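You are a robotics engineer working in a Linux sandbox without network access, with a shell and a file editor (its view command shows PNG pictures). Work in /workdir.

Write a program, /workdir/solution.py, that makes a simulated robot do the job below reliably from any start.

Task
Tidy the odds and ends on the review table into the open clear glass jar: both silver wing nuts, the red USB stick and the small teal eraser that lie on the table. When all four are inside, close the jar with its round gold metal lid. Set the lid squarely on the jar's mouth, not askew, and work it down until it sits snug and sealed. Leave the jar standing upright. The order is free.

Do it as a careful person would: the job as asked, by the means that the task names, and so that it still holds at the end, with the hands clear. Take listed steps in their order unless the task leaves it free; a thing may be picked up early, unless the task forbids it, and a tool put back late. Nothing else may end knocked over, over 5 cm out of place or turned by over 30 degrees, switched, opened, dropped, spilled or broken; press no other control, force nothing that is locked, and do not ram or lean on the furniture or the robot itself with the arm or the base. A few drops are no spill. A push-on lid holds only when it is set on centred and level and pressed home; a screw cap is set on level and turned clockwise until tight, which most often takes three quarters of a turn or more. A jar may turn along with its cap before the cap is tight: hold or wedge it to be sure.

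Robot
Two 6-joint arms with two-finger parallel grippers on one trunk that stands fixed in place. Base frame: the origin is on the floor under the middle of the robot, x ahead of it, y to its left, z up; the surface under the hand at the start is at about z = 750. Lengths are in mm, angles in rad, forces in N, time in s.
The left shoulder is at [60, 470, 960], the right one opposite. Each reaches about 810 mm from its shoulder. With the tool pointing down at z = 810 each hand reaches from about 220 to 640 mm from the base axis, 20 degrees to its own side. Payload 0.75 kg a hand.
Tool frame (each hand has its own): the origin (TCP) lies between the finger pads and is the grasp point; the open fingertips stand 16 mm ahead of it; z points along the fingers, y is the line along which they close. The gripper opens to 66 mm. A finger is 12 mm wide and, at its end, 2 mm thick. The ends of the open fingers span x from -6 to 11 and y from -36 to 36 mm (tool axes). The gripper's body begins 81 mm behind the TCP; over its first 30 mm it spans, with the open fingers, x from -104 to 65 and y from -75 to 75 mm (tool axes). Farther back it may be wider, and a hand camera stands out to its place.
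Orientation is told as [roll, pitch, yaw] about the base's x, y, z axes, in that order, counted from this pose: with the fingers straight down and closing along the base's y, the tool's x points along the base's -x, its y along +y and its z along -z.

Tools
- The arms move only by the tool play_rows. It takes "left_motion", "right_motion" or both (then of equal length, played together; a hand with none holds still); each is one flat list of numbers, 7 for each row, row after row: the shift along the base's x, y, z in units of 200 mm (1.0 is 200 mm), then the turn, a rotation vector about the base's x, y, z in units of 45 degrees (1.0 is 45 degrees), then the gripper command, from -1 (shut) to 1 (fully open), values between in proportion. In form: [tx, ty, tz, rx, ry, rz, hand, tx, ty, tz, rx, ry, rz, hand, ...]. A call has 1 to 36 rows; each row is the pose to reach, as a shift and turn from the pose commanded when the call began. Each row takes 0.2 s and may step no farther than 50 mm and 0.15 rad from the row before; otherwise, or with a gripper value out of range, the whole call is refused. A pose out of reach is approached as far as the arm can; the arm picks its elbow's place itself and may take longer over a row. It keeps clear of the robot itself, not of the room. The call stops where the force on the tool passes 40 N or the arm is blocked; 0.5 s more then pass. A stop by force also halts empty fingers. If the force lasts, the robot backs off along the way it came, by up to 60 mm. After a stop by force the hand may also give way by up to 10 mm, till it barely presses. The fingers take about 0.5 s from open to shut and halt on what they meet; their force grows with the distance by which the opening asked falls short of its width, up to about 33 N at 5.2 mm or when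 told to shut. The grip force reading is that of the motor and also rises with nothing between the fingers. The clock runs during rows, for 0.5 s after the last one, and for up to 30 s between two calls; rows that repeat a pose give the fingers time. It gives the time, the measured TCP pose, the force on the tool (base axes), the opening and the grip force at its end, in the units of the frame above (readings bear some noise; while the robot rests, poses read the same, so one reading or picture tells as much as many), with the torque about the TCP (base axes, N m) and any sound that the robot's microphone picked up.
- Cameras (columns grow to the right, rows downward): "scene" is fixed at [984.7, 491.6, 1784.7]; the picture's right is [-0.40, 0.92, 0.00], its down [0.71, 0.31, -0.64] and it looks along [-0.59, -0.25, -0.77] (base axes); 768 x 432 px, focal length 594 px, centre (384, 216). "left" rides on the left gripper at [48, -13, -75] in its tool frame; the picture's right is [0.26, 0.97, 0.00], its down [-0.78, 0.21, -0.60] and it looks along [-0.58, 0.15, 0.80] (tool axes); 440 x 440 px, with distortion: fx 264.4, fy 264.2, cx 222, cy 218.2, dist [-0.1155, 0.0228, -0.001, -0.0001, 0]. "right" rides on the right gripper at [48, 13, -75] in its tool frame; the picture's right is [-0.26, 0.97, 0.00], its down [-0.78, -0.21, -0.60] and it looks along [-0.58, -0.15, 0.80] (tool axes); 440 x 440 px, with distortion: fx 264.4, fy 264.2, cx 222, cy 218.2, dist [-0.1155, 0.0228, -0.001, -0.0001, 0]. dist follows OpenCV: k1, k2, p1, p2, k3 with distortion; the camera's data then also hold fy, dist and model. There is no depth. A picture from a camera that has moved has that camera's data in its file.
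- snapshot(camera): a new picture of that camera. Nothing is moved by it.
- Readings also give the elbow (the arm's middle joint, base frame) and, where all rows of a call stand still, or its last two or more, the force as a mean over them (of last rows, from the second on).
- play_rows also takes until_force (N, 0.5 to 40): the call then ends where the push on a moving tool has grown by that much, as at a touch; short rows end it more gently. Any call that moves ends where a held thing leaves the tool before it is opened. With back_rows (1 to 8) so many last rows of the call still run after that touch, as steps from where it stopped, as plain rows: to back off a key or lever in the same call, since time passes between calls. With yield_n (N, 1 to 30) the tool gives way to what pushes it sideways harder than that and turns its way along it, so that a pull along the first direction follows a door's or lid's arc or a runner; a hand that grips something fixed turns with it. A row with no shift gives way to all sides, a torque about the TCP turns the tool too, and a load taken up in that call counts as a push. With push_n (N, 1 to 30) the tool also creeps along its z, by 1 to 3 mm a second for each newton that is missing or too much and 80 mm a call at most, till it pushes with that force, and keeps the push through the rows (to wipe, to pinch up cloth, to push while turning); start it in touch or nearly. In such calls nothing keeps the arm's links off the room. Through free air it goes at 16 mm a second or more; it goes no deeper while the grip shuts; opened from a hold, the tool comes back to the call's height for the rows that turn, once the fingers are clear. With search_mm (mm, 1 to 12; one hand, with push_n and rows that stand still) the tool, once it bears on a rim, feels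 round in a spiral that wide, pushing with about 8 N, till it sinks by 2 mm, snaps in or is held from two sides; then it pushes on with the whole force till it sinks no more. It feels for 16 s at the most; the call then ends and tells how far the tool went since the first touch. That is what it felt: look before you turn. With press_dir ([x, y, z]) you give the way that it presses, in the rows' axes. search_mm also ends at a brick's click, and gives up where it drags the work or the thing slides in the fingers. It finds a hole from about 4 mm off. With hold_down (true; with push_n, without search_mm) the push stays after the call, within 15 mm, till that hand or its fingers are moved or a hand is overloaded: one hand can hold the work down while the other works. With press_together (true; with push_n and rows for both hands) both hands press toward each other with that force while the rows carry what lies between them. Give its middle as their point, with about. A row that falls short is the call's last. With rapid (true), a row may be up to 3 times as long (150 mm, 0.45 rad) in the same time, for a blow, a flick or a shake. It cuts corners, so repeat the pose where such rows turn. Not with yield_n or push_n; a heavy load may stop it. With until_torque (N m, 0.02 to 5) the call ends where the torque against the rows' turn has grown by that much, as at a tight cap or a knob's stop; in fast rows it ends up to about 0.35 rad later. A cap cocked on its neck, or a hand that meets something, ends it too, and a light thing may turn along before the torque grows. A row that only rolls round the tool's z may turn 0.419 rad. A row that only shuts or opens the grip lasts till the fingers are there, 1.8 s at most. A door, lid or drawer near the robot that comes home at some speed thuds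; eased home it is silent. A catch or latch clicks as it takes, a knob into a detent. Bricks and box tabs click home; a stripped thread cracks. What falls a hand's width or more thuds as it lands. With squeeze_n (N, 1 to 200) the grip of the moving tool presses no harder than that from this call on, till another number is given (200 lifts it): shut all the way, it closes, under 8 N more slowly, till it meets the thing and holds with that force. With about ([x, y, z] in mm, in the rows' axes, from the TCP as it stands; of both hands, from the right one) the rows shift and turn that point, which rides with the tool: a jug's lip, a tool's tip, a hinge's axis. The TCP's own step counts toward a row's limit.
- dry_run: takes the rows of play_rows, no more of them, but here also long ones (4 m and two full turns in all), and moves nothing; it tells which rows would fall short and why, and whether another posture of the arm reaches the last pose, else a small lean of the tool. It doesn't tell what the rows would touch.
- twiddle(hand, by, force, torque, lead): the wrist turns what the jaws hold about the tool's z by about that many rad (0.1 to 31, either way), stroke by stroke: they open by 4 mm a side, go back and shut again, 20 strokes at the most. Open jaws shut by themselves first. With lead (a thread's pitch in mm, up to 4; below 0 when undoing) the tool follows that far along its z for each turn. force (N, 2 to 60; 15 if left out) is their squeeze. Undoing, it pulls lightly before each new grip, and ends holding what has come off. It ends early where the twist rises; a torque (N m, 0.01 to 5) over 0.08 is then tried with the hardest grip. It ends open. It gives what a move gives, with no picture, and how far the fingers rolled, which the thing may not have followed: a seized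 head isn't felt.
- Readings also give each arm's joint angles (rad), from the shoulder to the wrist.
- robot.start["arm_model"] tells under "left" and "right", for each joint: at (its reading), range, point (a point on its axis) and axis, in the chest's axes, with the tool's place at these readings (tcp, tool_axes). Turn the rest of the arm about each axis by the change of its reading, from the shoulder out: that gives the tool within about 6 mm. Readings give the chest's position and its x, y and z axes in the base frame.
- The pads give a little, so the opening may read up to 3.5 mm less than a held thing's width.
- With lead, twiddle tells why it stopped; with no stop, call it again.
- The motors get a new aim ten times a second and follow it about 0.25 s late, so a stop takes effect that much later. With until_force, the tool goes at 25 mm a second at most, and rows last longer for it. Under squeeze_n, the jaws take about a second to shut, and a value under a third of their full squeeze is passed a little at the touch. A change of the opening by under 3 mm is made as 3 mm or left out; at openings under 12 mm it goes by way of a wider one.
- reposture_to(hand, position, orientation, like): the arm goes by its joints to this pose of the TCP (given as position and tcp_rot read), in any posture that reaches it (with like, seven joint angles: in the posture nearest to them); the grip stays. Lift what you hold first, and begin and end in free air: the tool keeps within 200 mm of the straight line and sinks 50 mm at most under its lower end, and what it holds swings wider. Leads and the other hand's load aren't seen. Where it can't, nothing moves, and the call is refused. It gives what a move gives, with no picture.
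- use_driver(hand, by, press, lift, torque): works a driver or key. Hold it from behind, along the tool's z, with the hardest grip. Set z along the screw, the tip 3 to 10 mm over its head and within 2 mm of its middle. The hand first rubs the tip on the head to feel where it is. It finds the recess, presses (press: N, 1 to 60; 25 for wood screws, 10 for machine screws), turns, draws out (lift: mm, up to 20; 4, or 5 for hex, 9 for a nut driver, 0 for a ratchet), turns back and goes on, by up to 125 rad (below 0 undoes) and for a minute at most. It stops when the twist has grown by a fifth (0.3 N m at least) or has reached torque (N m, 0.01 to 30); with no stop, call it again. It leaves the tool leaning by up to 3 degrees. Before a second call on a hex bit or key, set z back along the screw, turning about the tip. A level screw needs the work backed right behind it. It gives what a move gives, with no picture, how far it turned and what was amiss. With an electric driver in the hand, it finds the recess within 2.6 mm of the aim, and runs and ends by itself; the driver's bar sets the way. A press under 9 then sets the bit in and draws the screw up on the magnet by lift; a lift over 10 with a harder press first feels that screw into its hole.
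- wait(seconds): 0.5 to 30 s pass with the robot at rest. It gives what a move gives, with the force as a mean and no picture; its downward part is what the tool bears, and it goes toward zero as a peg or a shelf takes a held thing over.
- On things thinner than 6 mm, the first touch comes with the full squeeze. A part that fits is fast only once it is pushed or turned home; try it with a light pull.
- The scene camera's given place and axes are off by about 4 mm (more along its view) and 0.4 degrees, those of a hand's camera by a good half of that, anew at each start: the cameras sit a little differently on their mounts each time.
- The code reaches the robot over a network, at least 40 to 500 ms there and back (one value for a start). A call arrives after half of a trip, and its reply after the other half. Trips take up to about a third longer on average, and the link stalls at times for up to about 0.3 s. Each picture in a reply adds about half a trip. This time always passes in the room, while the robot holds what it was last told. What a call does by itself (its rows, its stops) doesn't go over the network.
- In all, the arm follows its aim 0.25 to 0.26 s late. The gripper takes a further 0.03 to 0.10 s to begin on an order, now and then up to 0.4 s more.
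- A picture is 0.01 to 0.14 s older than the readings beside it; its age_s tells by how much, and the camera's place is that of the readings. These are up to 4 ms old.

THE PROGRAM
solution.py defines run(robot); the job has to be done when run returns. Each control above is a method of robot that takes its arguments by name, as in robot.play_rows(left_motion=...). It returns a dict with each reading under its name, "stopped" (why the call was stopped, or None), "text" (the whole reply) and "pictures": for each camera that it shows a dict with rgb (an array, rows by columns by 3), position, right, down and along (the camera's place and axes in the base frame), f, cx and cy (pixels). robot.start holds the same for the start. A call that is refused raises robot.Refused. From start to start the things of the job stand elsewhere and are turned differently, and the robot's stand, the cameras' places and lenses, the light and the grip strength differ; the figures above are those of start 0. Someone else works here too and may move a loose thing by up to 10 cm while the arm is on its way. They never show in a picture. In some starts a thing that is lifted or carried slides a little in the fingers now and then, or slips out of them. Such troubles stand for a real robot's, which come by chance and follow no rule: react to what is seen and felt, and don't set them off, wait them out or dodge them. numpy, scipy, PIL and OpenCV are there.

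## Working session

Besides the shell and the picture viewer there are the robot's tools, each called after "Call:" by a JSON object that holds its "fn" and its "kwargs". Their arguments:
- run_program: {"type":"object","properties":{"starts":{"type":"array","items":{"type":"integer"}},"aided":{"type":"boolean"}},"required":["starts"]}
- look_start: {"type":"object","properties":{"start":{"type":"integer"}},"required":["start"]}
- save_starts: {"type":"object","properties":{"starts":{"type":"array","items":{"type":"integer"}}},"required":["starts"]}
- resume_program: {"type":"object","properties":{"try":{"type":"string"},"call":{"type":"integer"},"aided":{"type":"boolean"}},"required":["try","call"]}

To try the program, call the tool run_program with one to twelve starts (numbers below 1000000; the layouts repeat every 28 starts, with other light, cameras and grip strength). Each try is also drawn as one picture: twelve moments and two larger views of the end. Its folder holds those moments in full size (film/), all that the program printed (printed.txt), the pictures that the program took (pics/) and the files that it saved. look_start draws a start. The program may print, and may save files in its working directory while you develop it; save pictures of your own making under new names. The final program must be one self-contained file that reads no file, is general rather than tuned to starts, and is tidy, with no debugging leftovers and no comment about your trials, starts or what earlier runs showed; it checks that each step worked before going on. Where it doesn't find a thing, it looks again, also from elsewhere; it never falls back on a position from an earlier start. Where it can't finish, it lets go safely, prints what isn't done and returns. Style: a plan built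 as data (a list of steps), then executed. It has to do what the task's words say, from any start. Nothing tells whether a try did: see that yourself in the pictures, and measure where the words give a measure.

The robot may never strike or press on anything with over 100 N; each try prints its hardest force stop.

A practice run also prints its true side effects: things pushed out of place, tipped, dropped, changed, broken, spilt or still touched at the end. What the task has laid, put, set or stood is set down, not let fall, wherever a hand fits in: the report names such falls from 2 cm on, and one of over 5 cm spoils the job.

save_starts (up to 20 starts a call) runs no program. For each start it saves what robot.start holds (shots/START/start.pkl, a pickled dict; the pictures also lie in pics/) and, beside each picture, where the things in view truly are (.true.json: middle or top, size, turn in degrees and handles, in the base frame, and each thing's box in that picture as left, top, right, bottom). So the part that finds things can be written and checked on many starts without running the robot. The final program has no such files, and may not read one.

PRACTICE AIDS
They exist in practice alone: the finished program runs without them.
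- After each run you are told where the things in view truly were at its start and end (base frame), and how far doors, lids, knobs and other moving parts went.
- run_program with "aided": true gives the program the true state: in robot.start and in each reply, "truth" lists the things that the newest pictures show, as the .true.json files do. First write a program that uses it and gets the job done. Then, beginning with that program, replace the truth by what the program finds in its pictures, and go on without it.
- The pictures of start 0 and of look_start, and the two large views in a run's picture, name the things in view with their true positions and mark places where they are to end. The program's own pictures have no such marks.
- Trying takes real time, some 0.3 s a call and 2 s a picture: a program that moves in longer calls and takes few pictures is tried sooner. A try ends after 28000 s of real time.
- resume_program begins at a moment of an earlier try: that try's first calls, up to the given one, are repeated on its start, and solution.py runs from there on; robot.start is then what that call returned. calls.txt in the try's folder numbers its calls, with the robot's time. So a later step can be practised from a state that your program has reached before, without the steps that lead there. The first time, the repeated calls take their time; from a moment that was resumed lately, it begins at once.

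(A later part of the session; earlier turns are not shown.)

```bash
cd /workdir; cat src/80_plan.py; cat dev/tail_dev.py; cat src/50_planning.py
```

```text
# ---------------------------------------------------------------- the plan

@dataclass
class Step:
    """An action of the job, tried up to `tries` times. It needs all steps of earlier stages done."""
    stage: int
    words: str
    action: Callable
    arguments: tuple = ()
    tries: int = 3


PLAN = [
    Step(1, "find the jar and the lid, and calibrate on them", Job.calibrate),
    Step(2, "put the eraser into the jar", Job.stow, (ERASER,), tries=7),
    Step(2, "put the USB stick into the jar", Job.stow, (USB_STICK,), tries=7),
    Step(2, "put one wing nut into the jar", Job.stow, (WING_NUT,), tries=7),
    Step(2, "put the other wing nut into the jar", Job.stow, (WING_NUT,), tries=7),
    Step(3, "make sure that nothing has missed the jar", Job.stow_strays),
    Step(4, "set the lid on the jar", Job.set_lid),
    Step(5, "square the lid in the jar's mouth", Job.square_lid, tries=5),
    Step(6, "press the lid home", Job.press_lid),
]
ENDING = [
    Step(0, "set down what is held", Job.put_back),
    Step(0, "take the hands clear", Job.clear_hands),
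]


def attempt(job, step):
    for _ in range(step.tries):
        try:
            note('==', step.words)
            step.action(job, *step.arguments)
            return True
        except Failure as failure:
            note('!!', failure)
            print(f"Trying to {step.words}: {failure}.")
    return False


def run(robot):
    job, undone = Job(robot), []
    for step in PLAN:
        if any(other.stage < step.stage for other in undone) or not attempt(job, step):
            undone.append(step)
            attempt(job, ENDING[0])
    attempt(job, ENDING[1])
    print("Not done: " + "; ".join(step.words for step in undone) + "." if undone else "The jar is filled and sealed.")

import pickle, traceback, time as _time
np.set_printoptions(precision=1, suppress=True, linewidth=170)
class _Rec:
    def __init__(s, robot): s._r = robot; s.log = [('start', {}, robot.start)]; s.start = robot.start; s.Refused = robot.Refused; s.notes=[]
    def __getattr__(s, name):
        f = getattr(s._r, name)
        def g(**kw):
            r = f(**kw); s.log.append((name, kw, r)); return r
        return g
_REC = None
def note(*a):
    line = f"[{len(_REC.log)-1}] " + ' '.join(str(round(x, 2) if isinstance(x, float) else x) for x in a)
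    _REC.notes.append(line)
def keep(key, value): _REC.log[-1][1].setdefault('_keep', []).append((key, value))
def tru(name):
    for n, kw, r in reversed(_REC.log):
        t = [t for t in r.get('truth', []) if t['name'] == name]
        if t: return t
_run = run
def run(robot):
    global _REC
    _REC = _Rec(robot); t0 = _time.process_time()
    try: _run(_REC)
    except Exception: print(traceback.format_exc()[-900:])
    finally:
        note('cpu', _time.process_time() - t0)
        open('notes.txt', 'w').write('\n'.join(_REC.notes) + '\n')
        pickle.dump(_REC.log, open('log.pkl', 'wb'))
# ---------------------------------------------------------------- planning

HOVER, JAR_REACH = 55.0, 730.0
LID_LEAN, LID_TILT = np.radians(82), np.radians(13)
LID_BITE, LID_STANDOFF, LID_LIFT = 27.0, 43.0, 60.0


def tip_down(spot, axes, opening):
    """The TCP's place with the fingers around a spot and their lowest point just over the table."""
    p = spot - axes @ (TIP - [0, 0, 3])
    lowest = (p + hand_points(opening) @ axes.T)[:, 2].min()
    return p + axes[:, 2] * (lowest - TABLE - 0.5) / -axes[2, 2]


def plan_grasp(arm, thing, posts):
    """The easiest grasp across a thing that keeps clear of the posts: (cost, spot, axes), or None."""
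    kind, options = thing.kind, []
    for flip, twist, pitch, bank, shift in itertools.product(
            (0, np.pi), kind.twists, np.radians([-15, 0, 10, 20, 30, 38]),
            np.radians([0, 7, -7, 14, -14, 21, -21, 28, -28]), kind.shifts):
        cost = 0.6 * abs(pitch) + 2 * abs(bank) + 6 * bank ** 2 + 1.2 * abs(twist) + 0.02 * abs(shift)
        options.append((cost, flip + twist, pitch, bank, shift))
    hand, best = hand_points(kind.opening), None
    for cost, yaw, pitch, bank, shift in sorted(options):
        if best and cost >= best[0]:
            break
        axes = rot_z(thing.yaw + yaw) @ rot_x(bank) @ attitude(0, pitch)
        spot = thing.place + shift * heading(thing.yaw) + 0.4 * kind.size[2] * UP
        p = spot - axes @ TIP
        cost += max(strain(arm.solve(p - d * axes[:, 2], axes)) for d in (0, HOVER))
        if cost < (best[0] if best else np.inf):
            points = tip_down(spot, axes, kind.opening) + hand @ axes.T
            gap = min(clearance(points - d * axes[:, 2], posts) for d in (0, HOVER / 2, HOVER))
            cost += max(0, 14 - gap) / 8
            if gap > 3 and points[-len(BODY_POINTS):, 2].min() > TABLE + 28 and (not best or cost < best[0]):
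                best = (cost, spot, axes)
    return best


def plan_release(arm, jar, load, opening, floor):
    """The pose that takes a load deepest into the jar, down to `floor`: (cost, place, axes), or None.

    The fingers stay side by side, so that the load can't come to lie on one of them.
    """
    points, options = np.r_[finger_points(opening, 1), finger_points(opening, -1), load], []
    for lean, roll in itertools.product(np.radians(np.arange(-10, 61, 5)), np.radians(np.arange(-90, 91, 30))):
        axes = attitude(bearing(arm.side, jar), lean, roll)
        if abs(axes[2, 1]) > 0.5:
            continue
        turned, bottom = points @ axes.T, (load @ axes.T)[:, 2].min()
        for z in np.arange(floor, RIM - 4, 3.0) - bottom:
            inside = np.r_[turned[turned[:, 2] + z < RIM + 5], load @ axes.T]
            centre, radius = cv2.minEnclosingCircle(inside[:, :2].astype(np.float32))
            if radius < JAR_BORE - 4:
                p = at_height(jar[:2] - centre, z)
                cost = max(strain(arm.solve(at_height(p, h), axes)) for h in (z, RIM + 12 - bottom))
                if cost < np.inf and arm.job.room(p + BODY_POINTS @ axes.T) > 8:
                    options.append((cost + (z + (load.mean(0) @ axes.T)[2] - RIM) / 25 + 0.2 * abs(lean), p, axes))
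                break
    return min(options, key=lambda option: option[0], default=None)


def facing(arm, target, distance, least_lean=0.0, roll=0.0):
    """The most upright easy posture that points the fingers at a target from a distance, or None."""
    options = []
    for lean in np.arange(least_lean, 1.3, 0.07):
        axes = attitude(bearing(arm.side, target), lean, roll)
        q = arm.solve(target - distance * axes[:, 2], axes)
        if strain(q) < np.inf and arm.job.room(arm.outline(q)) > 12:
            options.append((strain(q) + 0.5 * lean, q))
    return min(options, key=lambda option: option[0])[1] if options else None


def lid_hold(way, slant=np.pi / 2 - LID_LEAN):
    """The lid's origin and upward axis in tool axes, pinched at its edge with the tool's y up (1) or down (-1).

    The fingers point down by `slant` against the lid's faces.
    """
    axes = attitude(0, np.pi / 2 - slant, way * np.pi / 2)
    return TIP + np.array([LID_BITE, 0, -LID_HEIGHT / 2]) @ axes, UP @ axes


def plan_sideways(arm, origin, tilt, hold, posts):
    """The easiest pose that has the held lid at `origin` with its far side down by `tilt`.

    Gives (cost, place, axes, the level direction of the fingers), or None.
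    """
    (own_origin, own_up), hand, options = hold, hand_points(OPEN), []
    for swing in np.radians(np.arange(-70, 71, 7)):
        azimuth = bearing(arm.side, origin) + swing
        axes = attitude(azimuth, LID_LEAN - tilt, np.sign(own_up[1]) * np.pi / 2)
        axes = turn(np.cross(axes @ own_up, rot_z(azimuth) @ rot_y(tilt) @ UP)) @ axes
        p, ahead = origin - axes @ own_origin, heading(azimuth)
        places = [p - back * ahead + rise * UP for back in (0, LID_STANDOFF) for rise in (0, LID_LIFT)]
        cost = max(strain(arm.solve(place, axes), bend=-1) for place in places)
        gap = min(clearance(place + hand @ axes.T, posts) for place in places)
        if cost < np.inf and gap > 6:
            options.append((cost + 0.6 * abs(swing) + max(0, 25 - gap) / 15, p, axes, ahead))
    return min(options, key=lambda option: option[0], default=None)


def viewpoints(arm, targets, count):
    """Postures, as different as can be, from which the hand's camera sees the targets past the fingers."""
    (mount, lens), rng, found = CAMERA_MOUNT[arm.side], np.random.default_rng(0), []
    for _ in range(4000):
        target = targets[rng.integers(len(targets))]
        axes = attitude(*rng.uniform([-0.8, -0.1, -1.9], [0.8, 1.1, 1.9]) + [bearing(arm.side, target), 0, 0])
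        eye = unit(rng.uniform([-0.45, -0.55, 1], [0.45, 0.1, 1])) * rng.uniform(170, 280)
        p = target - axes @ (mount + eye @ lens)
        q = arm.solve(p, axes)
        if q is None or p[2] < RIM + 80 or p[0] < 230 or not 0.75 < q[2] < 2.4 or q[4] < 0.3 or abs(q[3]) > 1.3:
            continue
        spots = np.array([((t + d - p) @ axes - mount) @ lens.T for t in targets for d in (-20 * UP, 20 * UP)])
        x, y = np.abs(spots[:, 0] / spots[:, 2]), spots[:, 1] / spots[:, 2]
        clear = (spots[:, 2] > 0) & (y > -0.68) & (((x < 0.6) & (y < -0.42)) | ((x < 0.15) & (y < 0.3)))
        shown = clear.reshape(-1, 2).all(1).sum()
        if shown and (p + BODY_POINTS @ axes.T)[:, 2].min() > RIM + 70:
            found.append((q, shown))
    if len(found) < count:
        raise Failure(f"the {arm.side} camera can't get a view of the jar or the lid")
    postures, shown = (np.array(a) for a in zip(*found))
    scale, chosen = np.array([3, 2, 2, 1.5, 1.5, 0.7]), []
    distance = norm((postures - postures.mean(0)) * scale)
    for _ in range(count):
        chosen.append(postures[np.argmax(distance * (0.6 + 0.4 * shown))])
        distance = np.min([norm((postures - q) * scale) for q in chosen], axis=0)
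    return sorted(chosen, key=lambda q: q[5] + q[3] * np.cos(q[4]))
```

```bash
cd /workdir; cat src/40_arm.py src/25_things.py
```

```text
# ---------------------------------------------------------------- motion

def strain(q, bend=1):
    """A cost for awkward postures, with the wrist bent down (1) or up (-1).

    Near full stretch, friction alone reads like a collision.
    """
    if q is None or not (0.55 < q[2] < 2.6 and bend * q[4] > 0.15 and abs(q[3]) < 1.9 and abs(q[5]) < 2.7):
        return np.inf
    return 3 * max(0, 0.75 - q[2]) + 2 * max(0, 0.4 - abs(q[4])) + 0.1 * abs(q[3]) + 0.08 * abs(q[5])


@dataclass
class Load:
    """What a hand holds: its points in tool axes, and the hand's pose where it was taken."""
    name: str
    points: np.ndarray
    taken_at: tuple


class Arm:
    """One arm, moved in calibrated coordinates, with each command led by the joints' slack."""
    COMPLIANCE = np.radians([0.35, 0.39, 0.28, 1.2, 0.7, 2.3]) / 1000

    def __init__(self, job, side):
        self.job, self.side = job, side
        self.opening = OPEN
        self.lead, self.friction = np.zeros(6), np.ones(6)
        self.held = None

    @property
    def joints(self):
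        return read_joints(self.job.reading, self.side)

    @property
    def width(self):
        return self.job.reading[self.side + "_width"]

    @property
    def force(self):
        return np.array(self.job.reading[self.side + "_force"])

    def slack(self, q):
        """How far friction makes each joint trail its command; the shoulder's grows with its load."""
        return self.friction * np.radians([0.12, 0.6 + 0.66 * np.cos(q[1]), 0.34, 0.05, 0.15, 0.08])

    def pose(self, q=None):
        return self.job.calibration.true_pose(self.side, self.joints if q is None else q)

    def solve(self, p, axes, like=None):
        return self.job.calibration.joints_for(self.side, p, axes, like)

    def outline(self, q=None):
        """Points of the hand and of what it holds."""
        p, axes = self.pose(q)
        load = self.held.points if self.held else np.zeros((0, 3))
        return p + np.r_[hand_points(max(self.width, self.opening)), load] @ axes.T

    def send(self, commands, openings, **options):
        """Play as many joint commands as fit into one call; returns their number and the reason of a stop."""
        first = last = forward(self.side, self.joints + self.lead)
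        rows, done = [], 0
        for q, opening in zip(commands, openings):
            goal = forward(self.side, q)
            shift, twist = goal[0] - last[0], turn_vector(goal[1] @ last[1].T)
            parts = int(max(norm(shift) / 48, norm(twist) / 0.14)) + 1
            if len(rows) + parts > 36:
                break
            for t in np.arange(1, parts + 1) / parts:
                rows.append(np.r_[(last[0] + t * shift - first[0]) / 200,
                                  turn_vector(turn(t * twist) @ last[1] @ first[1].T) / (np.pi / 4),
                                  np.clip(2 * opening / OPEN - 1, -1, 1)])
            last, self.opening, done = goal, float(opening), done + 1
        if not done:
            raise Failure(f"the {self.side} arm is far from its way")
        reply = self.job.call("play_rows", **{self.side + "_motion": np.ravel(rows).tolist()}, **options)
        self.lead = np.zeros(6) if reply["stopped"] else commands[done - 1] - self.joints
        if self.held and self.width < 4:
            name, self.held = self.held.name, None
            raise Slipped(f"the {name} has slipped out of the fingers")
        return done, reply["stopped"]

    def play(self, path, openings=None, **options):
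        """Follow joint waypoints, one row each; tells why the arm was stopped, if it was."""
        path = np.array(path)
        openings = np.broadcast_to(self.opening if openings is None else openings, len(path))
        while len(path):
            start, leads = self.joints, [self.lead]
            for before, q in zip([start, *path], path):
                leads.append(np.clip(leads[-1] + 25 * (q - before), -self.slack(q), self.slack(q)))
            done, stopped = self.send(path + leads[1:], openings, **options)
            if stopped:
                return stopped
            lead, slack, moved = leads[done], self.slack(self.joints), self.joints - start
            if np.abs(moved).max() < 0.35:
                self.learn_friction(lead - leads[0], slack, path[done - 1] - self.joints)
            dragged = (np.abs(lead) > 0.9 * slack) & (np.sign(lead) * moved > 0.007)
            slack = self.slack(self.joints)
            self.lead = np.clip(np.where(dragged, np.sign(lead), self.lead), -slack, slack)
            path, openings = path[done:], openings[done:]
        return None

    def learn_friction(self, swing, slack, shortfall):
        """A joint that falls short after a reversal has more friction than assumed, one that overshoots less."""
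        change = np.clip(0.25 * np.sign(swing) * shortfall / slack, -0.08, 0.08)
        self.friction = np.clip(self.friction * (1 + change * (np.abs(swing) > 1.5 * slack)), 0.6, 1.4)

    def straight(self, p, axes, step, start=None):
        """Joint waypoints along a straight line."""
        q = self.joints if start is None else start
        p0, axes0 = self.pose(q)
        twist = turn_vector(axes @ axes0.T)
        count = int(max(norm(p - p0) / step, norm(twist) / min(0.1, step / 150))) + 1
        path = []
        for t in np.arange(1, count + 1) / count:
            q = self.solve(p0 + t * (p - p0), turn(t * twist) @ axes0, like=q)
            if q is None:
                raise Failure(f"the {self.side} arm can't reach {np.round(p)}")
            path.append(q)
        return path

    def line(self, p, axes=None, step=15):
        path = self.straight(p, self.pose()[1] if axes is None else axes, step)
        return self.play(path + path[-1:])

    def reach(self, p, axes, step=15, tolerance=1.5):
        """Move straight to a pose in free air and correct until the fingertips are there."""
        for _ in range(6):
            self.line(p, axes, step)
            here, axes_here = self.pose()
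            if norm(here - p) < tolerance and norm(turn_vector(axes_here @ axes.T)) < 0.012 * tolerance:
                return
        if norm(here - p) > 3 + tolerance:
            raise Failure(f"the {self.side} hand doesn't get to {np.round(p)}")

    def sink(self, p, axes, step=6):
        """Go down to a pose that may touch something; tells how far above it the hand stays."""
        for _ in range(3):
            stopped = self.line(p, axes, step)
            left = self.pose()[0][2] - p[2]
            if stopped or left < 1:
                break
        return left

    def sweep(self, a, b):
        """Joint waypoints from one posture to another, with an easy start and end."""
        poses = [forward(self.side, a + t * (b - a)) for t in np.linspace(0, 1, 9)]
        rows = sum(max(norm(u[0] - v[0]) / 32, norm(turn_vector(u[1] @ v[1].T)) / 0.11)
                   for u, v in zip(poses, poses[1:]))
        t = np.linspace(0, 1, int(np.ceil(rows)) + 2)[1:]
        return list(a + (0.5 * t + 0.25 * (1 - np.cos(np.pi * t)))[:, None] * (b - a))

    def raised(self, q, level):
        """The posture with the hand lifted until its lowest point is at this level."""
        p, axes = self.pose(q)
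        rise = level - self.outline(q)[:, 2].min()
        if rise > 0:
            for back in range(0, 100, 4):
                lifted = self.solve(p + rise * UP - back * heading(q[0]), axes, like=q)
                if lifted is not None and lifted[2] > min(q[2] - 0.02, 0.75):
                    return lifted
        return q

    def travel(self, goal):
        """Go to a posture in free air, up and over the jar and the lid where they are in the way."""
        for _ in range(4):
            start = self.joints
            flips, far = start[4] * goal[4] < 0, apart(self.pose(start)[0], self.pose(goal)[0]) > 60
            for level in [TABLE, RIM + 25, RIM + 55, RIM + 95][3 if flips else 1 if far else 0:]:
                up, over = self.raised(start, level), self.raised(goal, level)
                across = self.sweep(up, over)
                if all(self.job.room(self.outline(q)) > 18 for q in across):
                    break
            rise = [] if up is start else self.sweep(start, up)
            fall = [] if over is goal else self.sweep(over, goal)
            if flips:
                stopped = (rise and self.play(rise)) or self.reposture(over) or self.play(fall + [goal])
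            else:
                stopped = self.play(rise + across + fall + [goal])
            if not stopped:
                return
        raise Failure(f"the {self.side} hand is stopped on its way")

    def reposture(self, q):
        p, axes = forward(self.side, q)
        s = -SIDE[self.side]
        self.lead = np.zeros(6)
        return self.job.call("reposture_to", hand=self.side, position=p.tolist(),
                             orientation=Rotation.from_matrix(axes @ TOOL_DOWN).as_euler("xyz").tolist(),
                             like=[s * q[0], q[1] + 1.3744, 0.0, q[2] + 0.196, s * q[3], q[4], s * q[5]])["stopped"]

    def grip(self, opening, rows=3):
        self.send([self.joints + self.lead] * rows, [opening] * rows)

    def push(self, change):
        """Change the force with which the hand bears on something, through the joints' softness."""
        q = self.joints
        torques = np.array([(self.pose(q + 1e-4 * e)[0] - self.pose(q)[0]) @ change for e in np.eye(6)]) / 1e-4
        commands = q + self.lead + np.outer([0.34, 0.67, 1, 1], self.COMPLIANCE * torques)
        return self.send(commands, [self.opening] * 4)[1]


# ---------------------------------------------------------------- small things

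def block(length, width, height):
    """Points (x, y, z, weight) of a coloured block."""
    points = box((-length / 2, length / 2), (-width / 2, width / 2), (0, height), spacing=0.8)
    return np.c_[points, np.ones(len(points))]


def wing_nut(upright):
    """Points (x, y, z, weight) of a wing nut. What faces up looks grey; the sides mirror the table."""
    a, r, y = (g.ravel() for g in np.meshgrid(np.linspace(0, 2 * np.pi, 80), np.linspace(0, 1, 12), (-1.2, 0, 1.2)))
    wing = np.c_[9.5 * r * np.cos(a), y, 4.5 * r * np.sin(a)] @ rot_y(-0.7).T + [11.5, 0, 12]
    ridge = (r > 0.85) & (np.sin(a + 0.3) > 0)
    boss = rings([(6, z) for z in np.arange(0, 10, 0.7)] + [(radius, 10) for radius in np.arange(0, 6.1, 0.7)])
    points = np.r_[wing, wing * [-1, 1, 1], boss]
    if upright:
        return np.c_[points, np.where(np.r_[ridge, ridge, boss[:, 2] == 10], 1, 0.45)]
    return np.c_[(points - [0, 0, 7]) @ rot_x(np.pi / 2).T + [0, 0, 5], np.ones(len(points))]


@dataclass(frozen=True)
class Kind:
    """A sort of small thing: how it looks and how it may be gripped.

    `shapes` are what stands out in the map named `colour`, for each way that the thing can rest.
    It may be there from a strength of `faintest` on, and shows plainly from `plain` on.
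    `tail` is the length of its uncoloured end. `twists` and `shifts` are allowed errors of a grasp.
    """
    name: str
    size: tuple
    colour: str
    faintest: float
    plain: float
    shapes: tuple = field(compare=False)
    tail: float
    twists: tuple
    shifts: tuple

    @property
    def opening(self):
        return self.size[1] + 20


ERASER = Kind("eraser", (62, 22, 12), "teal", 0.03, 0.2, (block(38, 22, 12), block(38, 12, 22)), 24,
              (0, 0.3, -0.3), (0, 10, -10, 19, -19))
USB_STICK = Kind("USB stick", (58, 18, 9), "red", 0.12, 0.28, (block(44, 17, 9),), 14,
                 (0, 0.3, -0.3), (-3, -13, 5))
WING_NUT = Kind("wing nut", (38, 14, 19), "metal", 0.12, 0.15, (wing_nut(True), wing_nut(False)), 0,
                (0, 0.3, -0.3, 0.6, -0.6), (0,))


@dataclass
class Thing:
    """A small thing on the table, and how well a picture shows it. Its yaw points to its uncoloured end."""
    kind: Kind
    place: np.ndarray
    yaw: float
    score: float
    strength: float
    crowding: float = 0.0
    whole: bool = False
    distinct: bool = False

    @property
    def promise(self):
        return self.score + min(self.strength, 0.25) - 0.3 * min(self.crowding, 0.7)

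    @property
    def plain(self):
        return self.score > 0.6 and self.strength > self.kind.plain

    def agrees(self, other):
        return apart(self.place, other.place) < 5 and abs(np.sin(self.yaw - other.yaw)) < 0.3

    def corners(self):
        length, width, height = self.kind.size
        return self.place + box((-length / 2, length / 2), (-width / 2, width / 2), (0, height)) @ rot_z(self.yaw).T


def table_edge(view):
    """How far ahead the table's near edge runs: where the picture turns to the wood's red most sharply."""
    x, y = np.meshgrid(np.arange(140.0, 440), np.arange(-300.0, 400, 10), indexing="ij")
    pixels = view.pixel(np.stack([x, y, np.full_like(x, TABLE)], -1)).astype(np.float32)
    red = np.median(cv2.remap(view.colour[..., 1], pixels[..., 0], pixels[..., 1], cv2.INTER_LINEAR), axis=1)
    return x[4 + np.argmax(red[8:] - red[:-8]), 0]


class TopView:
    """A picture laid out on the table, one cell to the millimetre, with maps of what isn't wood."""
    HALF, PLAY = 36, 14
    LETTERING = cv2.getStructuringElement(cv2.MORPH_ELLIPSE, (9, 9))

    def __init__(self, view, low, high, edge):
        margin = self.HALF + self.PLAY
        self.eye, self.low = view.place, np.array(low[:2], float) - margin
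        x, y = np.meshgrid(*(np.arange(a, b + margin) for a, b in zip(self.low, high)), indexing="ij")
        points = np.stack([np.maximum(x, edge + 7), y, np.full_like(x, TABLE)], -1)
        pixels = view.pixel(points).astype(np.float32)
        self.free = view.shows(pixels) & (unit(points - self.eye) @ view.axes[2] > 0.55) & (x > edge + 6)
        rgb = cv2.remap(view.rgb, pixels[..., 0], pixels[..., 1], cv2.INTER_CUBIC, borderMode=cv2.BORDER_REPLICATE)
        tone, near, ground = (self.tones(cv2.medianBlur(rgb, k)) for k in (1, 25, 75))
        metal = np.hypot(0.6 * (tone - near)[..., 0], (tone - near)[..., 1])
        maps = {"teal": -tone[..., 1] - np.abs(tone[..., 2] + 0.02) / 2,
                "red": np.minimum((tone - ground) @ np.float32([0, 1, -2]), tone[..., 1] - 0.15 - np.abs(tone[..., 2])),
                "metal": metal, "pale": metal + (ground - tone)[..., 1]}
        for name in ("teal", "red"):
            maps[name] = cv2.morphologyEx(maps[name], cv2.MORPH_CLOSE, self.LETTERING)
        self.maps = {name: np.maximum(image, 0) * self.free for name, image in maps.items()}
        slopes = np.concatenate([cv2.Sobel(tone, -1, *order) / 8 for order in ((1, 0), (0, 1))], -1)
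        self.edges = norm(slopes * np.tile([0.6, 1, 1], 2))
        self.light = tone[..., 0].copy()
        self.rgb = rgb  # DEV

    @staticmethod
    def tones(rgb):
        """Lightness, red against green, and green against blue."""
        r, g, b = np.log(cv2.GaussianBlur(rgb.astype(np.float32), (0, 0), 0.9) + 15).transpose(2, 0, 1)
        return np.stack([(r + g + b) / 3, r - g, g - b], -1)

    def cells(self, points):
        scale = (self.eye[2] - TABLE) / (self.eye[2] - points[..., 2:])
        return self.eye[:2] + (points - self.eye)[..., :2] * scale - self.low

    def sample(self, image, points):
        i = np.clip(np.round(self.cells(points)), 0, np.array(self.free.shape) - 1).astype(int)
        return image[i[:, 0], i[:, 1]]

    def match(self, image, peak, shape, yaw):
        """How well a shape at this yaw fits the map near a peak, and where."""
        z = shape[:, 2].max() / 2
        shrink = (self.eye[2] - TABLE - z) / (self.eye[2] - TABLE)
        guess = at_height(self.eye[:2] + (peak + self.low - self.eye[:2]) * shrink, TABLE)
        cells = np.round(self.cells(guess + shape[:, :3] @ rot_z(yaw).T) - peak).astype(int)
        pattern = np.zeros((2 * self.HALF + 1,) * 2, np.float32)
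        order = np.argsort(shape[:, 3])
        pattern[tuple(np.clip(cells[order] + self.HALF, 0, 2 * self.HALF).T)] = shape[order, 3]
        pattern = cv2.GaussianBlur(cv2.morphologyEx(pattern, cv2.MORPH_CLOSE, np.ones((3, 3))), (0, 0), 1.3)
        reach = self.HALF + self.PLAY
        window = image[peak[0] - reach:peak[0] + reach + 1, peak[1] - reach:peak[1] + reach + 1]
        scores = cv2.matchTemplate(window, pattern, cv2.TM_CCOEFF_NORMED)
        shift = np.array(np.unravel_index(scores.argmax(), scores.shape)) - self.PLAY
        return float(scores.max()), guess + at_height(shift * shrink, 0), yaw, shape

    def crowding(self, points):
        """How sharp the edges just outside a shape are, compared with its own."""
        inside = np.zeros(self.free.shape, np.uint8)
        cv2.fillConvexPoly(inside, cv2.convexHull(self.cells(points)[:, ::-1].astype(np.int32)), 1)
        distance = cv2.distanceTransform(1 - inside, cv2.DIST_L2, 3)
        around = (distance > 6) & (distance < 12)
        if self.free[around].mean() < 0.7:
            return 0.5
        return np.percentile(self.edges[around & self.free], 97) / np.percentile(self.edges[distance < 2], 90)

    def bore(self, place):
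        """How well the picture shows a light ring around a dark hole on top of a nut at this place."""
        x, y = self.cells(place + 10 * UP).astype(int)
        radius = np.hypot(*np.mgrid[-6:7, -6:7])
        pattern = cv2.GaussianBlur(np.float32((radius > 3.3) & (radius < 6.3)) + np.float32(radius > 6.3) / 2, (0, 0), 1)
        return cv2.matchTemplate(self.light[x - 10:x + 12, y - 10:y + 12], pattern, cv2.TM_CCOEFF_NORMED).max()

    def things(self, kind):
        """The things of this kind in the picture, likeliest first."""
        image, margin, found = self.maps[kind.colour], self.HALF + self.PLAY, []
        peaks = np.pad(cv2.GaussianBlur(image, (0, 0), 5)[margin:-margin, margin:-margin], margin)
        for _ in range(40):
            peak = np.array(np.unravel_index(peaks.argmax(), peaks.shape))
            strength = peaks.max()
            if strength < kind.faintest:
                break
            cv2.circle(peaks, peak[::-1].tolist(), 28, 0, -1)
            around = np.round(peak + rings([(38, 0), (44, 0)])[:, :2]).astype(int)
            if image[tuple(around.T)].mean() > 0.22 * strength:
                continue
            _, _, yaw, shape = max((self.match(image, peak, shape, yaw) for shape in kind.shapes
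                                    for yaw in np.radians(np.arange(0, 360, 24))), key=lambda m: m[0])
            score, place, yaw, _ = max((self.match(image, peak, shape, yaw + d)
                                        for d in np.radians(np.arange(-12, 13, 3))), key=lambda m: m[0])
            if kind.tail:
                tail = block(kind.tail - 8, 8, 1)[:, :3] + [kind.size[0] / 2 + 1, 0, 0.7 * kind.size[2]]
                ends = [self.sample(self.maps["pale"], place + tail @ rot_z(a).T).mean() for a in (yaw, yaw + np.pi)]
                yaw += np.pi * np.argmax(ends)
                place = place + kind.tail / 2 * heading(yaw)
            thing = Thing(kind, place, yaw, score, strength)
            thing.whole = self.sample(self.free, thing.corners()).all()
            thing.crowding = self.crowding(thing.corners() if kind.tail else place + shape[:, :3] @ rot_z(yaw).T)
            if kind.tail:
                thing.distinct = thing.crowding < 0.8
            else:
                thing.distinct = thing.crowding < 0.3 or self.bore(place) > 0.56
            found.append(thing)
        found.sort(key=lambda thing: -thing.promise)
        return [a for k, a in enumerate(found) if all(apart(a.place, b.place) > 20 for b in found[:k])]
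```

```bash
cd /workdir; cat src/10_geometry.py src/20_pictures.py; 
```

```text
"""Put two wing nuts, a USB stick and an eraser into a glass jar and press its lid on.

Lengths are in mm and angles in rad, in the robot's base frame. The arms' readings are off by
millimetres and degrees, so the program first calibrates both arms on the jar and the lid.
The job itself is the list PLAN at the end of this file.
"""
import itertools
from dataclasses import dataclass, field
from typing import Callable

import cv2
import numpy as np
from scipy.optimize import least_squares
from scipy.spatial.transform import Rotation

# ---------------------------------------------------------------- geometry

TABLE = 750.0
UP = np.array([0.0, 0.0, 1.0])
WORK_AREA = (np.array([200.0, -580.0]), np.array([700.0, 580.0]))
JAR_RADIUS, JAR_BORE, JAR_HEIGHT = 42.5, 39.4, 94.0
JAR_FLOOR, RIM = TABLE + 5, TABLE + JAR_HEIGHT
LID_RADIUS, LID_HEIGHT, PLUG_RADIUS, PLUG_HEIGHT = 42.5, 25.0, 37.0, 10.0
TIMER_RADIUS, TIMER_TOP = 31.0, TABLE + 62.0

UPPER_ARM, FOREARM, HAND = 305.9, 300.0, 199.7
SHOULDER = {"left": np.array([60.0, 470.0, 960.0]), "right": np.array([60.0, -470.0, 960.0])}
SIDE = {"left": 1, "right": -1}
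JOINT_LIMITS = np.array([[-3.0, 3.0], [-3.1, -0.2], [0.2, 2.85], [-3.0, 3.0], [-1.78, 2.15], [-2.95, 2.95]])
TOOL_DOWN = np.diag([-1.0, 1.0, -1.0])
FLANGE = np.array([[0.0, 0.0, 1.0], [0.0, 1.0, 0.0], [-1.0, 0.0, 0.0]])
OPEN = 66.0
TIP = np.array([2.5, 0.0, 16.5])
# Sections of a finger in tool axes: z, x from, x to, and y from, y to beyond half the opening.
FINGER = np.array([[16.5, -2.5, 7.5, 0, 2.5], [-12, -12, 16, 2.7, 14.6], [-29, -18, 22, 4.4, 22],
                   [-45, -25, 29, 5.9, 27], [-54, -20, 24, 6.8, 28], [-80, -20, 24, 8, 28]])
# Boxes of the gripper's body in tool axes: rail, front bracket, camera and wrist.
BODY = [((-34, 36), (-75, 75), (-115, -81)), ((-110, -34), (-40, 40), (-138, -86)),
        ((36, 65), (-35, 35), (-111, -79)), ((-35, 35), (-38, 38), (-230, -115))]


class Failure(Exception):
    """A step that did not work."""


class Slipped(Failure):
    """A held thing has left the fingers."""


def turn(vector):
    return Rotation.from_rotvec(vector).as_matrix()


def turn_vector(matrix):
    return Rotation.from_matrix(matrix).as_rotvec()


def rot_x(a):
    return np.array([[1, 0, 0], [0, np.cos(a), -np.sin(a)], [0, np.sin(a), np.cos(a)]])


def rot_y(a):
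    return np.array([[np.cos(a), 0, np.sin(a)], [0, 1, 0], [-np.sin(a), 0, np.cos(a)]])


def rot_z(a):
    return np.array([[np.cos(a), -np.sin(a), 0], [np.sin(a), np.cos(a), 0], [0, 0, 1]])


def norm(v):
    return np.linalg.norm(v, axis=-1)


def unit(v):
    return v / np.maximum(norm(v), 1e-9)[..., None]


def heading(a):
    return np.array([np.cos(a), np.sin(a), 0.0])


def at_height(p, z):
    return np.array([p[0], p[1], z], float)


def apart(a, b):
    """Distance seen from above."""
    return float(np.hypot(a[0] - b[0], a[1] - b[1]))


def bearing(side, p):
    return np.arctan2(p[1] - SHOULDER[side][1], p[0] - SHOULDER[side][0])


def attitude(azimuth, lean, roll=0.0):
    """Tool axes: leaning from straight down toward the azimuth, then rolled about the fingers."""
    return rot_z(azimuth) @ rot_y(-lean) @ TOOL_DOWN @ rot_z(roll)


def forward(side, q):
    upper = rot_z(q[0]) @ rot_y(q[1])
    fore = upper @ rot_y(q[2])
    hand = fore @ rot_x(q[3]) @ rot_y(q[4]) @ rot_x(q[5])
    return SHOULDER[side] + UPPER_ARM * upper[:, 0] + FOREARM * fore[:, 0] + HAND * hand[:, 0], hand @ FLANGE


def inverse(side, p, axes, like=None):
    """Joint angles for a pose, with the wrist nearest to `like` or else least rolled; None if too far."""
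    w = p - HAND * axes[:, 2] - SHOULDER[side]
    cosine = (w @ w - UPPER_ARM ** 2 - FOREARM ** 2) / (2 * UPPER_ARM * FOREARM)
    if abs(cosine) > 1:
        return None
    elbow, base = np.arccos(cosine), np.arctan2(w[1], w[0])
    shoulder = (np.arctan2(-w[2], np.hypot(w[0], w[1]))
                - np.arctan2(FOREARM * np.sin(elbow), UPPER_ARM + FOREARM * cosine))
    m = (rot_z(base) @ rot_y(shoulder + elbow)).T @ axes @ FLANGE.T
    options = [np.array([base, shoulder, elbow, np.arctan2(s * m[1, 0], -s * m[2, 0]),
                         s * np.arccos(np.clip(m[0, 0], -1, 1)), np.arctan2(s * m[0, 1], s * m[0, 2])])
               for s in (1, -1)]
    return min(options, key=lambda q: abs(q[3]) if like is None else np.abs(q - like)[3:].sum())


def read_pose(reply, side):
    axes = Rotation.from_euler("xyz", reply[side + "_tcp_rot"]).as_matrix() @ TOOL_DOWN
    return np.array(reply[side + "_position"], float), axes


def read_joints(reply, side):
    j, s = reply[side + "_joint angles"], -SIDE[side]
    q = np.array([s * j[0], j[1] - 1.3744, j[3] - 0.196, s * j[4], j[5], s * j[6]])
    finer = inverse(side, *read_pose(reply, side), like=q)
    return finer if finer is not None and np.abs(finer - q).max() < 0.02 else q


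def rings(profile, count=64):
    """Points of a body of revolution, from (radius, height) pairs."""
    a = np.linspace(0, 2 * np.pi, count, endpoint=False)
    return np.concatenate([np.c_[r * np.cos(a), r * np.sin(a), np.full(count, z)] for r, z in profile])


def box(xs, ys, zs, spacing=1e3):
    grid = [np.linspace(a, b, int((b - a) // spacing) + 2) for a, b in (xs, ys, zs)]
    points = np.array(list(itertools.product(*grid)), float)
    return points[((points == points.min(0)) | (points == points.max(0))).any(1)]


def finger_points(opening, side):
    z = np.linspace(FINGER[0, 0], FINGER[-1, 0], 25)
    x0, x1, y0, y1 = (np.interp(-z, -FINGER[:, 0], FINGER[:, k]) for k in range(1, 5))
    return np.concatenate([np.c_[x0 + t * (x1 - x0), side * (opening / 2 + y), z]
                           for t in (0, 0.25, 0.5, 0.75, 1) for y in (y0, y1)])


BODY_POINTS = np.concatenate([box(*b, spacing=18) for b in BODY])


def hand_points(opening):
    return np.concatenate([finger_points(opening, 1), finger_points(opening, -1), BODY_POINTS])


@dataclass
class Post:
    """An upright cylinder on the table that the hands keep clear of."""
    place: np.ndarray
    radius: float
    top: float


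def clearance(points, posts):
    least = 100.0
    for post in posts:
        out, over = norm(points[:, :2] - post.place[:2]) - post.radius, points[:, 2] - post.top
        gap = np.hypot(np.maximum(out, 0), np.maximum(over, 0)) + np.minimum(np.maximum(out, over), 0)
        least = min(least, gap.min())
    return least


# ---------------------------------------------------------------- pictures

CAMERA_MOUNT = {"left": (np.array([47.7, -12.6, -74.6]), turn(np.radians([31.17, 23.98, -72.44]))),
                "right": (np.array([47.7, 12.6, -74.8]), turn(np.radians([25.68, 33.35, -100.82])))}


class Camera:
    """A lens and its place; `axes` holds the picture's right, down and along as rows."""

    def __init__(self, picture):
        self.place = np.array(picture["position"], float)
        self.axes = Rotation.from_matrix([picture[k] for k in ("right", "down", "along")]).as_matrix()
        self.focal = np.array([picture["f"], picture.get("fy", picture["f"])], float)
        self.centre = np.array([picture["cx"], picture["cy"]], float) - 0.5
        self.dist = np.array(picture.get("dist", np.zeros(5)), float)

    def flat(self, points):
        q = (points - self.place) @ self.axes.T
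        return q[..., :2] / np.maximum(q[..., 2:], 1.0)

    def bulge(self, u):
        k1, k2, _, _, k3 = self.dist
        r = np.minimum((u * u).sum(-1, keepdims=True), 4)
        return 1 + r * (k1 + r * (k2 + r * k3))

    def pixel(self, points):
        u = self.flat(points)
        skew = self.dist[[3, 2]]
        shear = 2 * u * (u @ skew)[..., None] + (u * u).sum(-1, keepdims=True) * skew
        return self.centre + self.focal * (u * self.bulge(u) + shear)

    def ray(self, pixels):
        seen = u = (np.asarray(pixels, float) - self.centre) / self.focal
        for _ in range(12):
            u = seen / self.bulge(u)
        return unit(np.concatenate([u, np.ones_like(u[..., :1])], -1) @ self.axes)

    def on_level(self, pixels, z):
        ray = self.ray(pixels)
        return self.place + ray * (z - self.place[2]) / np.minimum(ray[..., 2:], -1e-3)


class View(Camera):
    """A picture with its colour gradients and a mask of what the robot does not hide."""

    def __init__(self, picture, name, joints=None):
        super().__init__(picture)
        self.name, self.joints = name, joints
        self.given = (self.place, self.axes)
        self.rgb = np.ascontiguousarray(picture["rgb"][..., :3], np.uint8)
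        self.free = np.pad(np.ones(np.array(self.rgb.shape[:2]) - 6, np.uint8), 3)
        r, g, b = cv2.GaussianBlur(self.rgb.astype(np.float32), (0, 0), 0.8).transpose(2, 0, 1)
        self.colour = np.stack([0.7 * (r + g + b) / 3, r - g, g - b], -1)
        self.gx, self.gy = cv2.Sobel(self.colour, -1, 1, 0) / 8, cv2.Sobel(self.colour, -1, 0, 1) / 8
        self.edge_maps = {}

    def hide(self, points, margin):
        q = (points - self.place) @ self.axes.T
        ahead = (q[:, 2] > 2) & (norm(q[:, :2]) < 1.7 * q[:, 2])
        if ahead.sum() > 2:
            hull = cv2.convexHull(self.pixel(points[ahead]).astype(np.int32))
            cv2.fillPoly(self.free, [hull], 0)
            cv2.polylines(self.free, [hull], True, 0, 2 * margin)

    def shows(self, pixels):
        height, width = self.free.shape
        i = np.clip(np.round(pixels), 0, [width - 1, height - 1]).astype(int)
        return self.free[i[..., 1], i[..., 0]] > 0


def normals(view, points, tangents, inside):
    """Unit normals in the picture to a curve, pointing toward `inside`."""
    pixels = view.pixel(points)
    d = unit(view.pixel(points + tangents / 2) - view.pixel(points - tangents / 2))
    n = np.c_[-d[:, 1], d[:, 0]]
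    return n * np.sign(((view.pixel(inside) - pixels) * n).sum(1, keepdims=True))


def silhouette(view, body, count):
    """Evenly spread points on the outline of a convex body, and their inward normals."""
    u = view.flat(body)
    hull = cv2.convexHull((u * 1000).astype(np.float32), returnPoints=False)[:, 0]
    hull = np.r_[hull, hull[0]]
    arc = np.r_[0, np.cumsum(norm(np.diff(u[hull], axis=0)))]
    t = np.linspace(0, arc[-1], 2 * count + 1)
    curve = np.stack([np.interp(t, arc, body[hull, k]) for k in range(3)], -1)
    points = curve[1::2]
    return points, normals(view, points, np.diff(curve[::2], axis=0), body.mean(0))


class Outline:
    """A thing known by its edges. `tint` is the way its colour differs from what lies around it."""

    def __init__(self, name, body, tint, contrast, least_score):
        self.name, self.body, self.tint = name, body, np.array(tint)
        self.contrast, self.least_score = contrast, least_score
        self.middle = (body.min(0) + body.max(0)) / 2

    def edges(self, view, origin, axes):
        return silhouette(view, origin + self.body @ axes.T, 110)

    def strength(self, along, across):
        size = norm(along)
        return size * np.clip(0.65 + along @ self.tint / (size + 1e-6), 0.15, 1), norm(across)

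    def edge_map(self, view, sector):
        if (self, sector) not in view.edge_maps:
            c, s = np.cos(sector * np.pi / 12), np.sin(sector * np.pi / 12)
            along, across = self.strength(c * view.gx + s * view.gy, c * view.gy - s * view.gx)
            e = np.maximum(along - across, 0).astype(np.float32)
            e = cv2.GaussianBlur(e / (e + self.contrast), (0, 0), 0.8)
            view.edge_maps[self, sector] = np.where(view.free > 0, e, 0.12)
        return view.edge_maps[self, sector]

    def sweep(self, view, points, inward, radius):
        """The shift in the picture at which the edges match best, with its score."""
        total = np.zeros((2 * radius + 1,) * 2, np.float32)
        sectors = np.round(np.arctan2(inward[:, 1], inward[:, 0]) * 12 / np.pi).astype(int) % 24
        for (x, y), sector in zip(view.pixel(points), sectors):
            total += cv2.warpAffine(self.edge_map(view, sector), np.array([[1, 0, radius - x], [0, 1, radius - y]]),
                                    total.shape, borderValue=0.12)
        y, x = np.unravel_index(total.argmax(), total.shape)
        return total.max() / len(points), np.array([x - radius, y - radius])

    def search(self, view, z):
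        """Sightings of the thing anywhere within the work area at this height, likeliest first."""
        matches = []
        for x, y in itertools.product(*(np.arange(a + 40, b, 80) for a, b in zip(*WORK_AREA))):
            guess = np.array([x, y, z])
            ray, pixel = guess + self.middle - view.place, view.pixel(guess + self.middle)
            if unit(ray) @ view.axes[2] > 0.7 and view.shows(pixel):
                radius = int(50 * view.focal[0] / norm(ray))
                score, shift = self.sweep(view, *self.edges(view, guess, np.eye(3)), radius)
                matches.append((score, view.on_level(pixel + shift, z + self.middle[2]) - self.middle))
        matches.sort(key=lambda match: -match[0])
        doubt = dict(radius=6, depth=0, wobble=0.01) if view.name == "scene" else dict(radius=20, depth=0.1)
        found = [self.locate(view, guess, **doubt) for _, guess in matches[:8]]
        return sorted(filter(None, found), key=lambda seen: -seen.score)

    def snap(self, view, points, inward, reach):
        """The picture's edge near each point, whether there is one, and whether the point is in sight."""
        pixels, t = view.pixel(points), np.arange(-reach - 0.5, reach + 0.51, 0.25)
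        line = (pixels[:, None] + t[None, :, None] * inward[:, None]).astype(np.float32)
        gx, gy = (cv2.remap(g, line[..., 0], line[..., 1], cv2.INTER_CUBIC) for g in (view.gx, view.gy))
        nx, ny = inward[:, None, :1], inward[:, None, 1:]
        along, across = self.strength(nx * gx + ny * gy, nx * gy - ny * gx)
        e = along[:, 1:-1]
        peak = (e >= along[:, 2:]) & (e >= along[:, :-2]) & (e > 1.3 * across[:, 1:-1])
        value = e * peak * np.exp(-0.5 * (t[1:-1] / reach) ** 2)
        hits = pixels + t[value.argmax(1) + 1, None] * inward
        in_sight = view.shows(pixels) & view.shows(hits)
        return hits, in_sight & (value.max(1) > 0.4 * self.contrast), in_sight

    def locate(self, view, origin, axes=np.eye(3), radius=12, depth=0.04, wobble=0.05):
        """Fit the thing's place and tilt, starting from a guess; None if its edges aren't there."""
        score, guess, offset = -1, origin, axes @ self.middle
        for k in np.arange(-depth, depth + 1e-6, 0.02) + 1:
            middle = view.place + (origin + offset - view.place) * k
            match, shift = self.sweep(view, *self.edges(view, middle - offset, axes), radius)
            if match > score:
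                ray = view.ray(view.pixel(middle) + shift)
                score, guess = match, view.place + ray * norm(middle - view.place) - offset
        x, spread = np.r_[guess, 0, 0], np.r_[[5 + 2 * depth * norm(guess - view.place)] * 3, wobble, wobble]
        start = x.copy()
        for reach in (4, 3, 2, 1.5):
            tilted = turn([*x[3:], 0]) @ axes
            points, inward = self.edges(view, x[:3], tilted)
            hits, found, in_sight = self.snap(view, points, inward, reach)
            if found.sum() < 20:
                return None
            own = ((points - x[:3]) @ tilted @ axes.T)[found]

            def residuals(y):
                miss = view.pixel(y[:3] + own @ turn([*y[3:], 0]).T) - hits[found]
                return np.r_[(miss * inward[found]).sum(1), 0.5 * (y - start) / spread]

            fit = least_squares(residuals, x, loss="cauchy", f_scale=reach / 4, x_scale=[1, 1, 1, 0.01, 0.01])
            x = fit.x
        share = (np.abs(fit.fun[:-5]) < 0.9).sum() / in_sight.sum()
        if share < 0.6:
            return None
        return Sighting(view.name, view.joints, view.given, (view.place, view.axes), x[:3], turn([*x[3:], 0]) @ axes,
                        np.linalg.inv(fit.jac.T @ fit.jac) * 0.6 ** 2, score, share, in_sight.mean())


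class JarOutline(Outline):
    """The jar also shows the near side of its mouth."""

    def edges(self, view, origin, axes):
        points, inward = super().edges(view, origin, axes)
        eye = (view.place - origin) @ axes
        if norm(eye[:2]) < 60 or eye[2] < JAR_HEIGHT + 15:
            return points, inward
        a = np.arctan2(eye[1], eye[0]) + np.linspace(-0.75, 0.75, 30) * np.arccos(JAR_RADIUS / norm(eye[:2]))
        radial, mouth = np.c_[np.cos(a), np.sin(a), 0 * a] @ axes.T, origin + JAR_HEIGHT * axes[:, 2]
        lip = mouth + JAR_BORE * radial
        return np.r_[points, lip], np.r_[inward, -normals(view, lip, np.cross(axes[:, 2], radial), mouth)]


class EdgeOnOutline(Outline):
    """A disc seen edge-on shows its distance by its two short sides, so these get most of the points."""

    def edges(self, view, origin, axes):
        points, inward = silhouette(view, origin + self.body @ axes.T, 330)
        chosen = (np.abs((points - origin) @ axes[:, 2] - self.middle[2]) < 5.5) | (np.arange(330) % 5 == 0)
        return points[chosen], inward[chosen]


class FingerOutline(Outline):
    """Three straight edges of each open finger, in tool axes."""
    LINES = [((8.21, 3.24, 15.29), (13.82, 14.55, -11.85), 25), ((7.48, 0.05, 16.72), (-2.51, 0.01, 16.4), 10),
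             ((-2.43, 0.19, 14.47), (-20.19, 5.02, -35.98), 30)]

    def edges(self, view, origin, axes):
        points = np.concatenate([np.linspace(a, b, n) for a, b, n in self.LINES]) + [0, OPEN / 2, 0]
        tangents = np.concatenate([np.tile(unit(np.subtract(b, a)), (n, 1)) for a, b, n in self.LINES])
        inside = np.tile([0, OPEN / 2 + 8, -15], (len(points), 1))
        points, tangents, inside = (np.r_[a, a * [1, -1, 1]] @ axes.T for a in (points, tangents, inside))
        return origin + points, normals(view, origin + points, tangents, origin + inside)


@dataclass
class Sighting:
    """A thing's pose as one picture shows it, with the camera's pose as given and as then assumed."""
    camera: str
    joints: np.ndarray
    given: tuple
    assumed: tuple
    origin: np.ndarray
    axes: np.ndarray
    covariance: np.ndarray
    score: float
    share: float
    in_sight: float

    def tilt(self):
        return float(np.arccos(np.clip(self.axes[2, 2], -1, 1)))

    def on_level(self, z):
        """The best place given that the thing stands upright at this height."""
        known = np.r_[z - self.origin[2], self.axes[1, 2], -self.axes[0, 2]]
        doubt = self.covariance[2:, 2:] + np.diag([0.7, 0.005, 0.005]) ** 2
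        return at_height(self.origin[:2] + self.covariance[:2, 2:] @ np.linalg.solve(doubt, known), z)


JAR = JarOutline("jar", rings([(39.8, 0.4), (41.9, 1.3), (42.6, 3.4), (42.6, 93.6), (41.8, 94.5)]),
                 (-0.2, -1, 0), 3.0, 0.2)
LID = Outline("lid", rings([(41.4, 9.4), (42.4, 10.4), (42.4, 23.1), (40.9, 24.6)]), (0, -0.4, 1), 5.0, 0.4)
HELD_LID = EdgeOnOutline("lid", rings([(41.4, 10), (42.4, 11), (42.4, 23.1), (40.9, 24.6)]), LID.tint, 5.0, 0.4)
FINGERS = FingerOutline("fingers", np.zeros((1, 3)), (-0.7, -0.7, 0), 5.0, 0.0)
```

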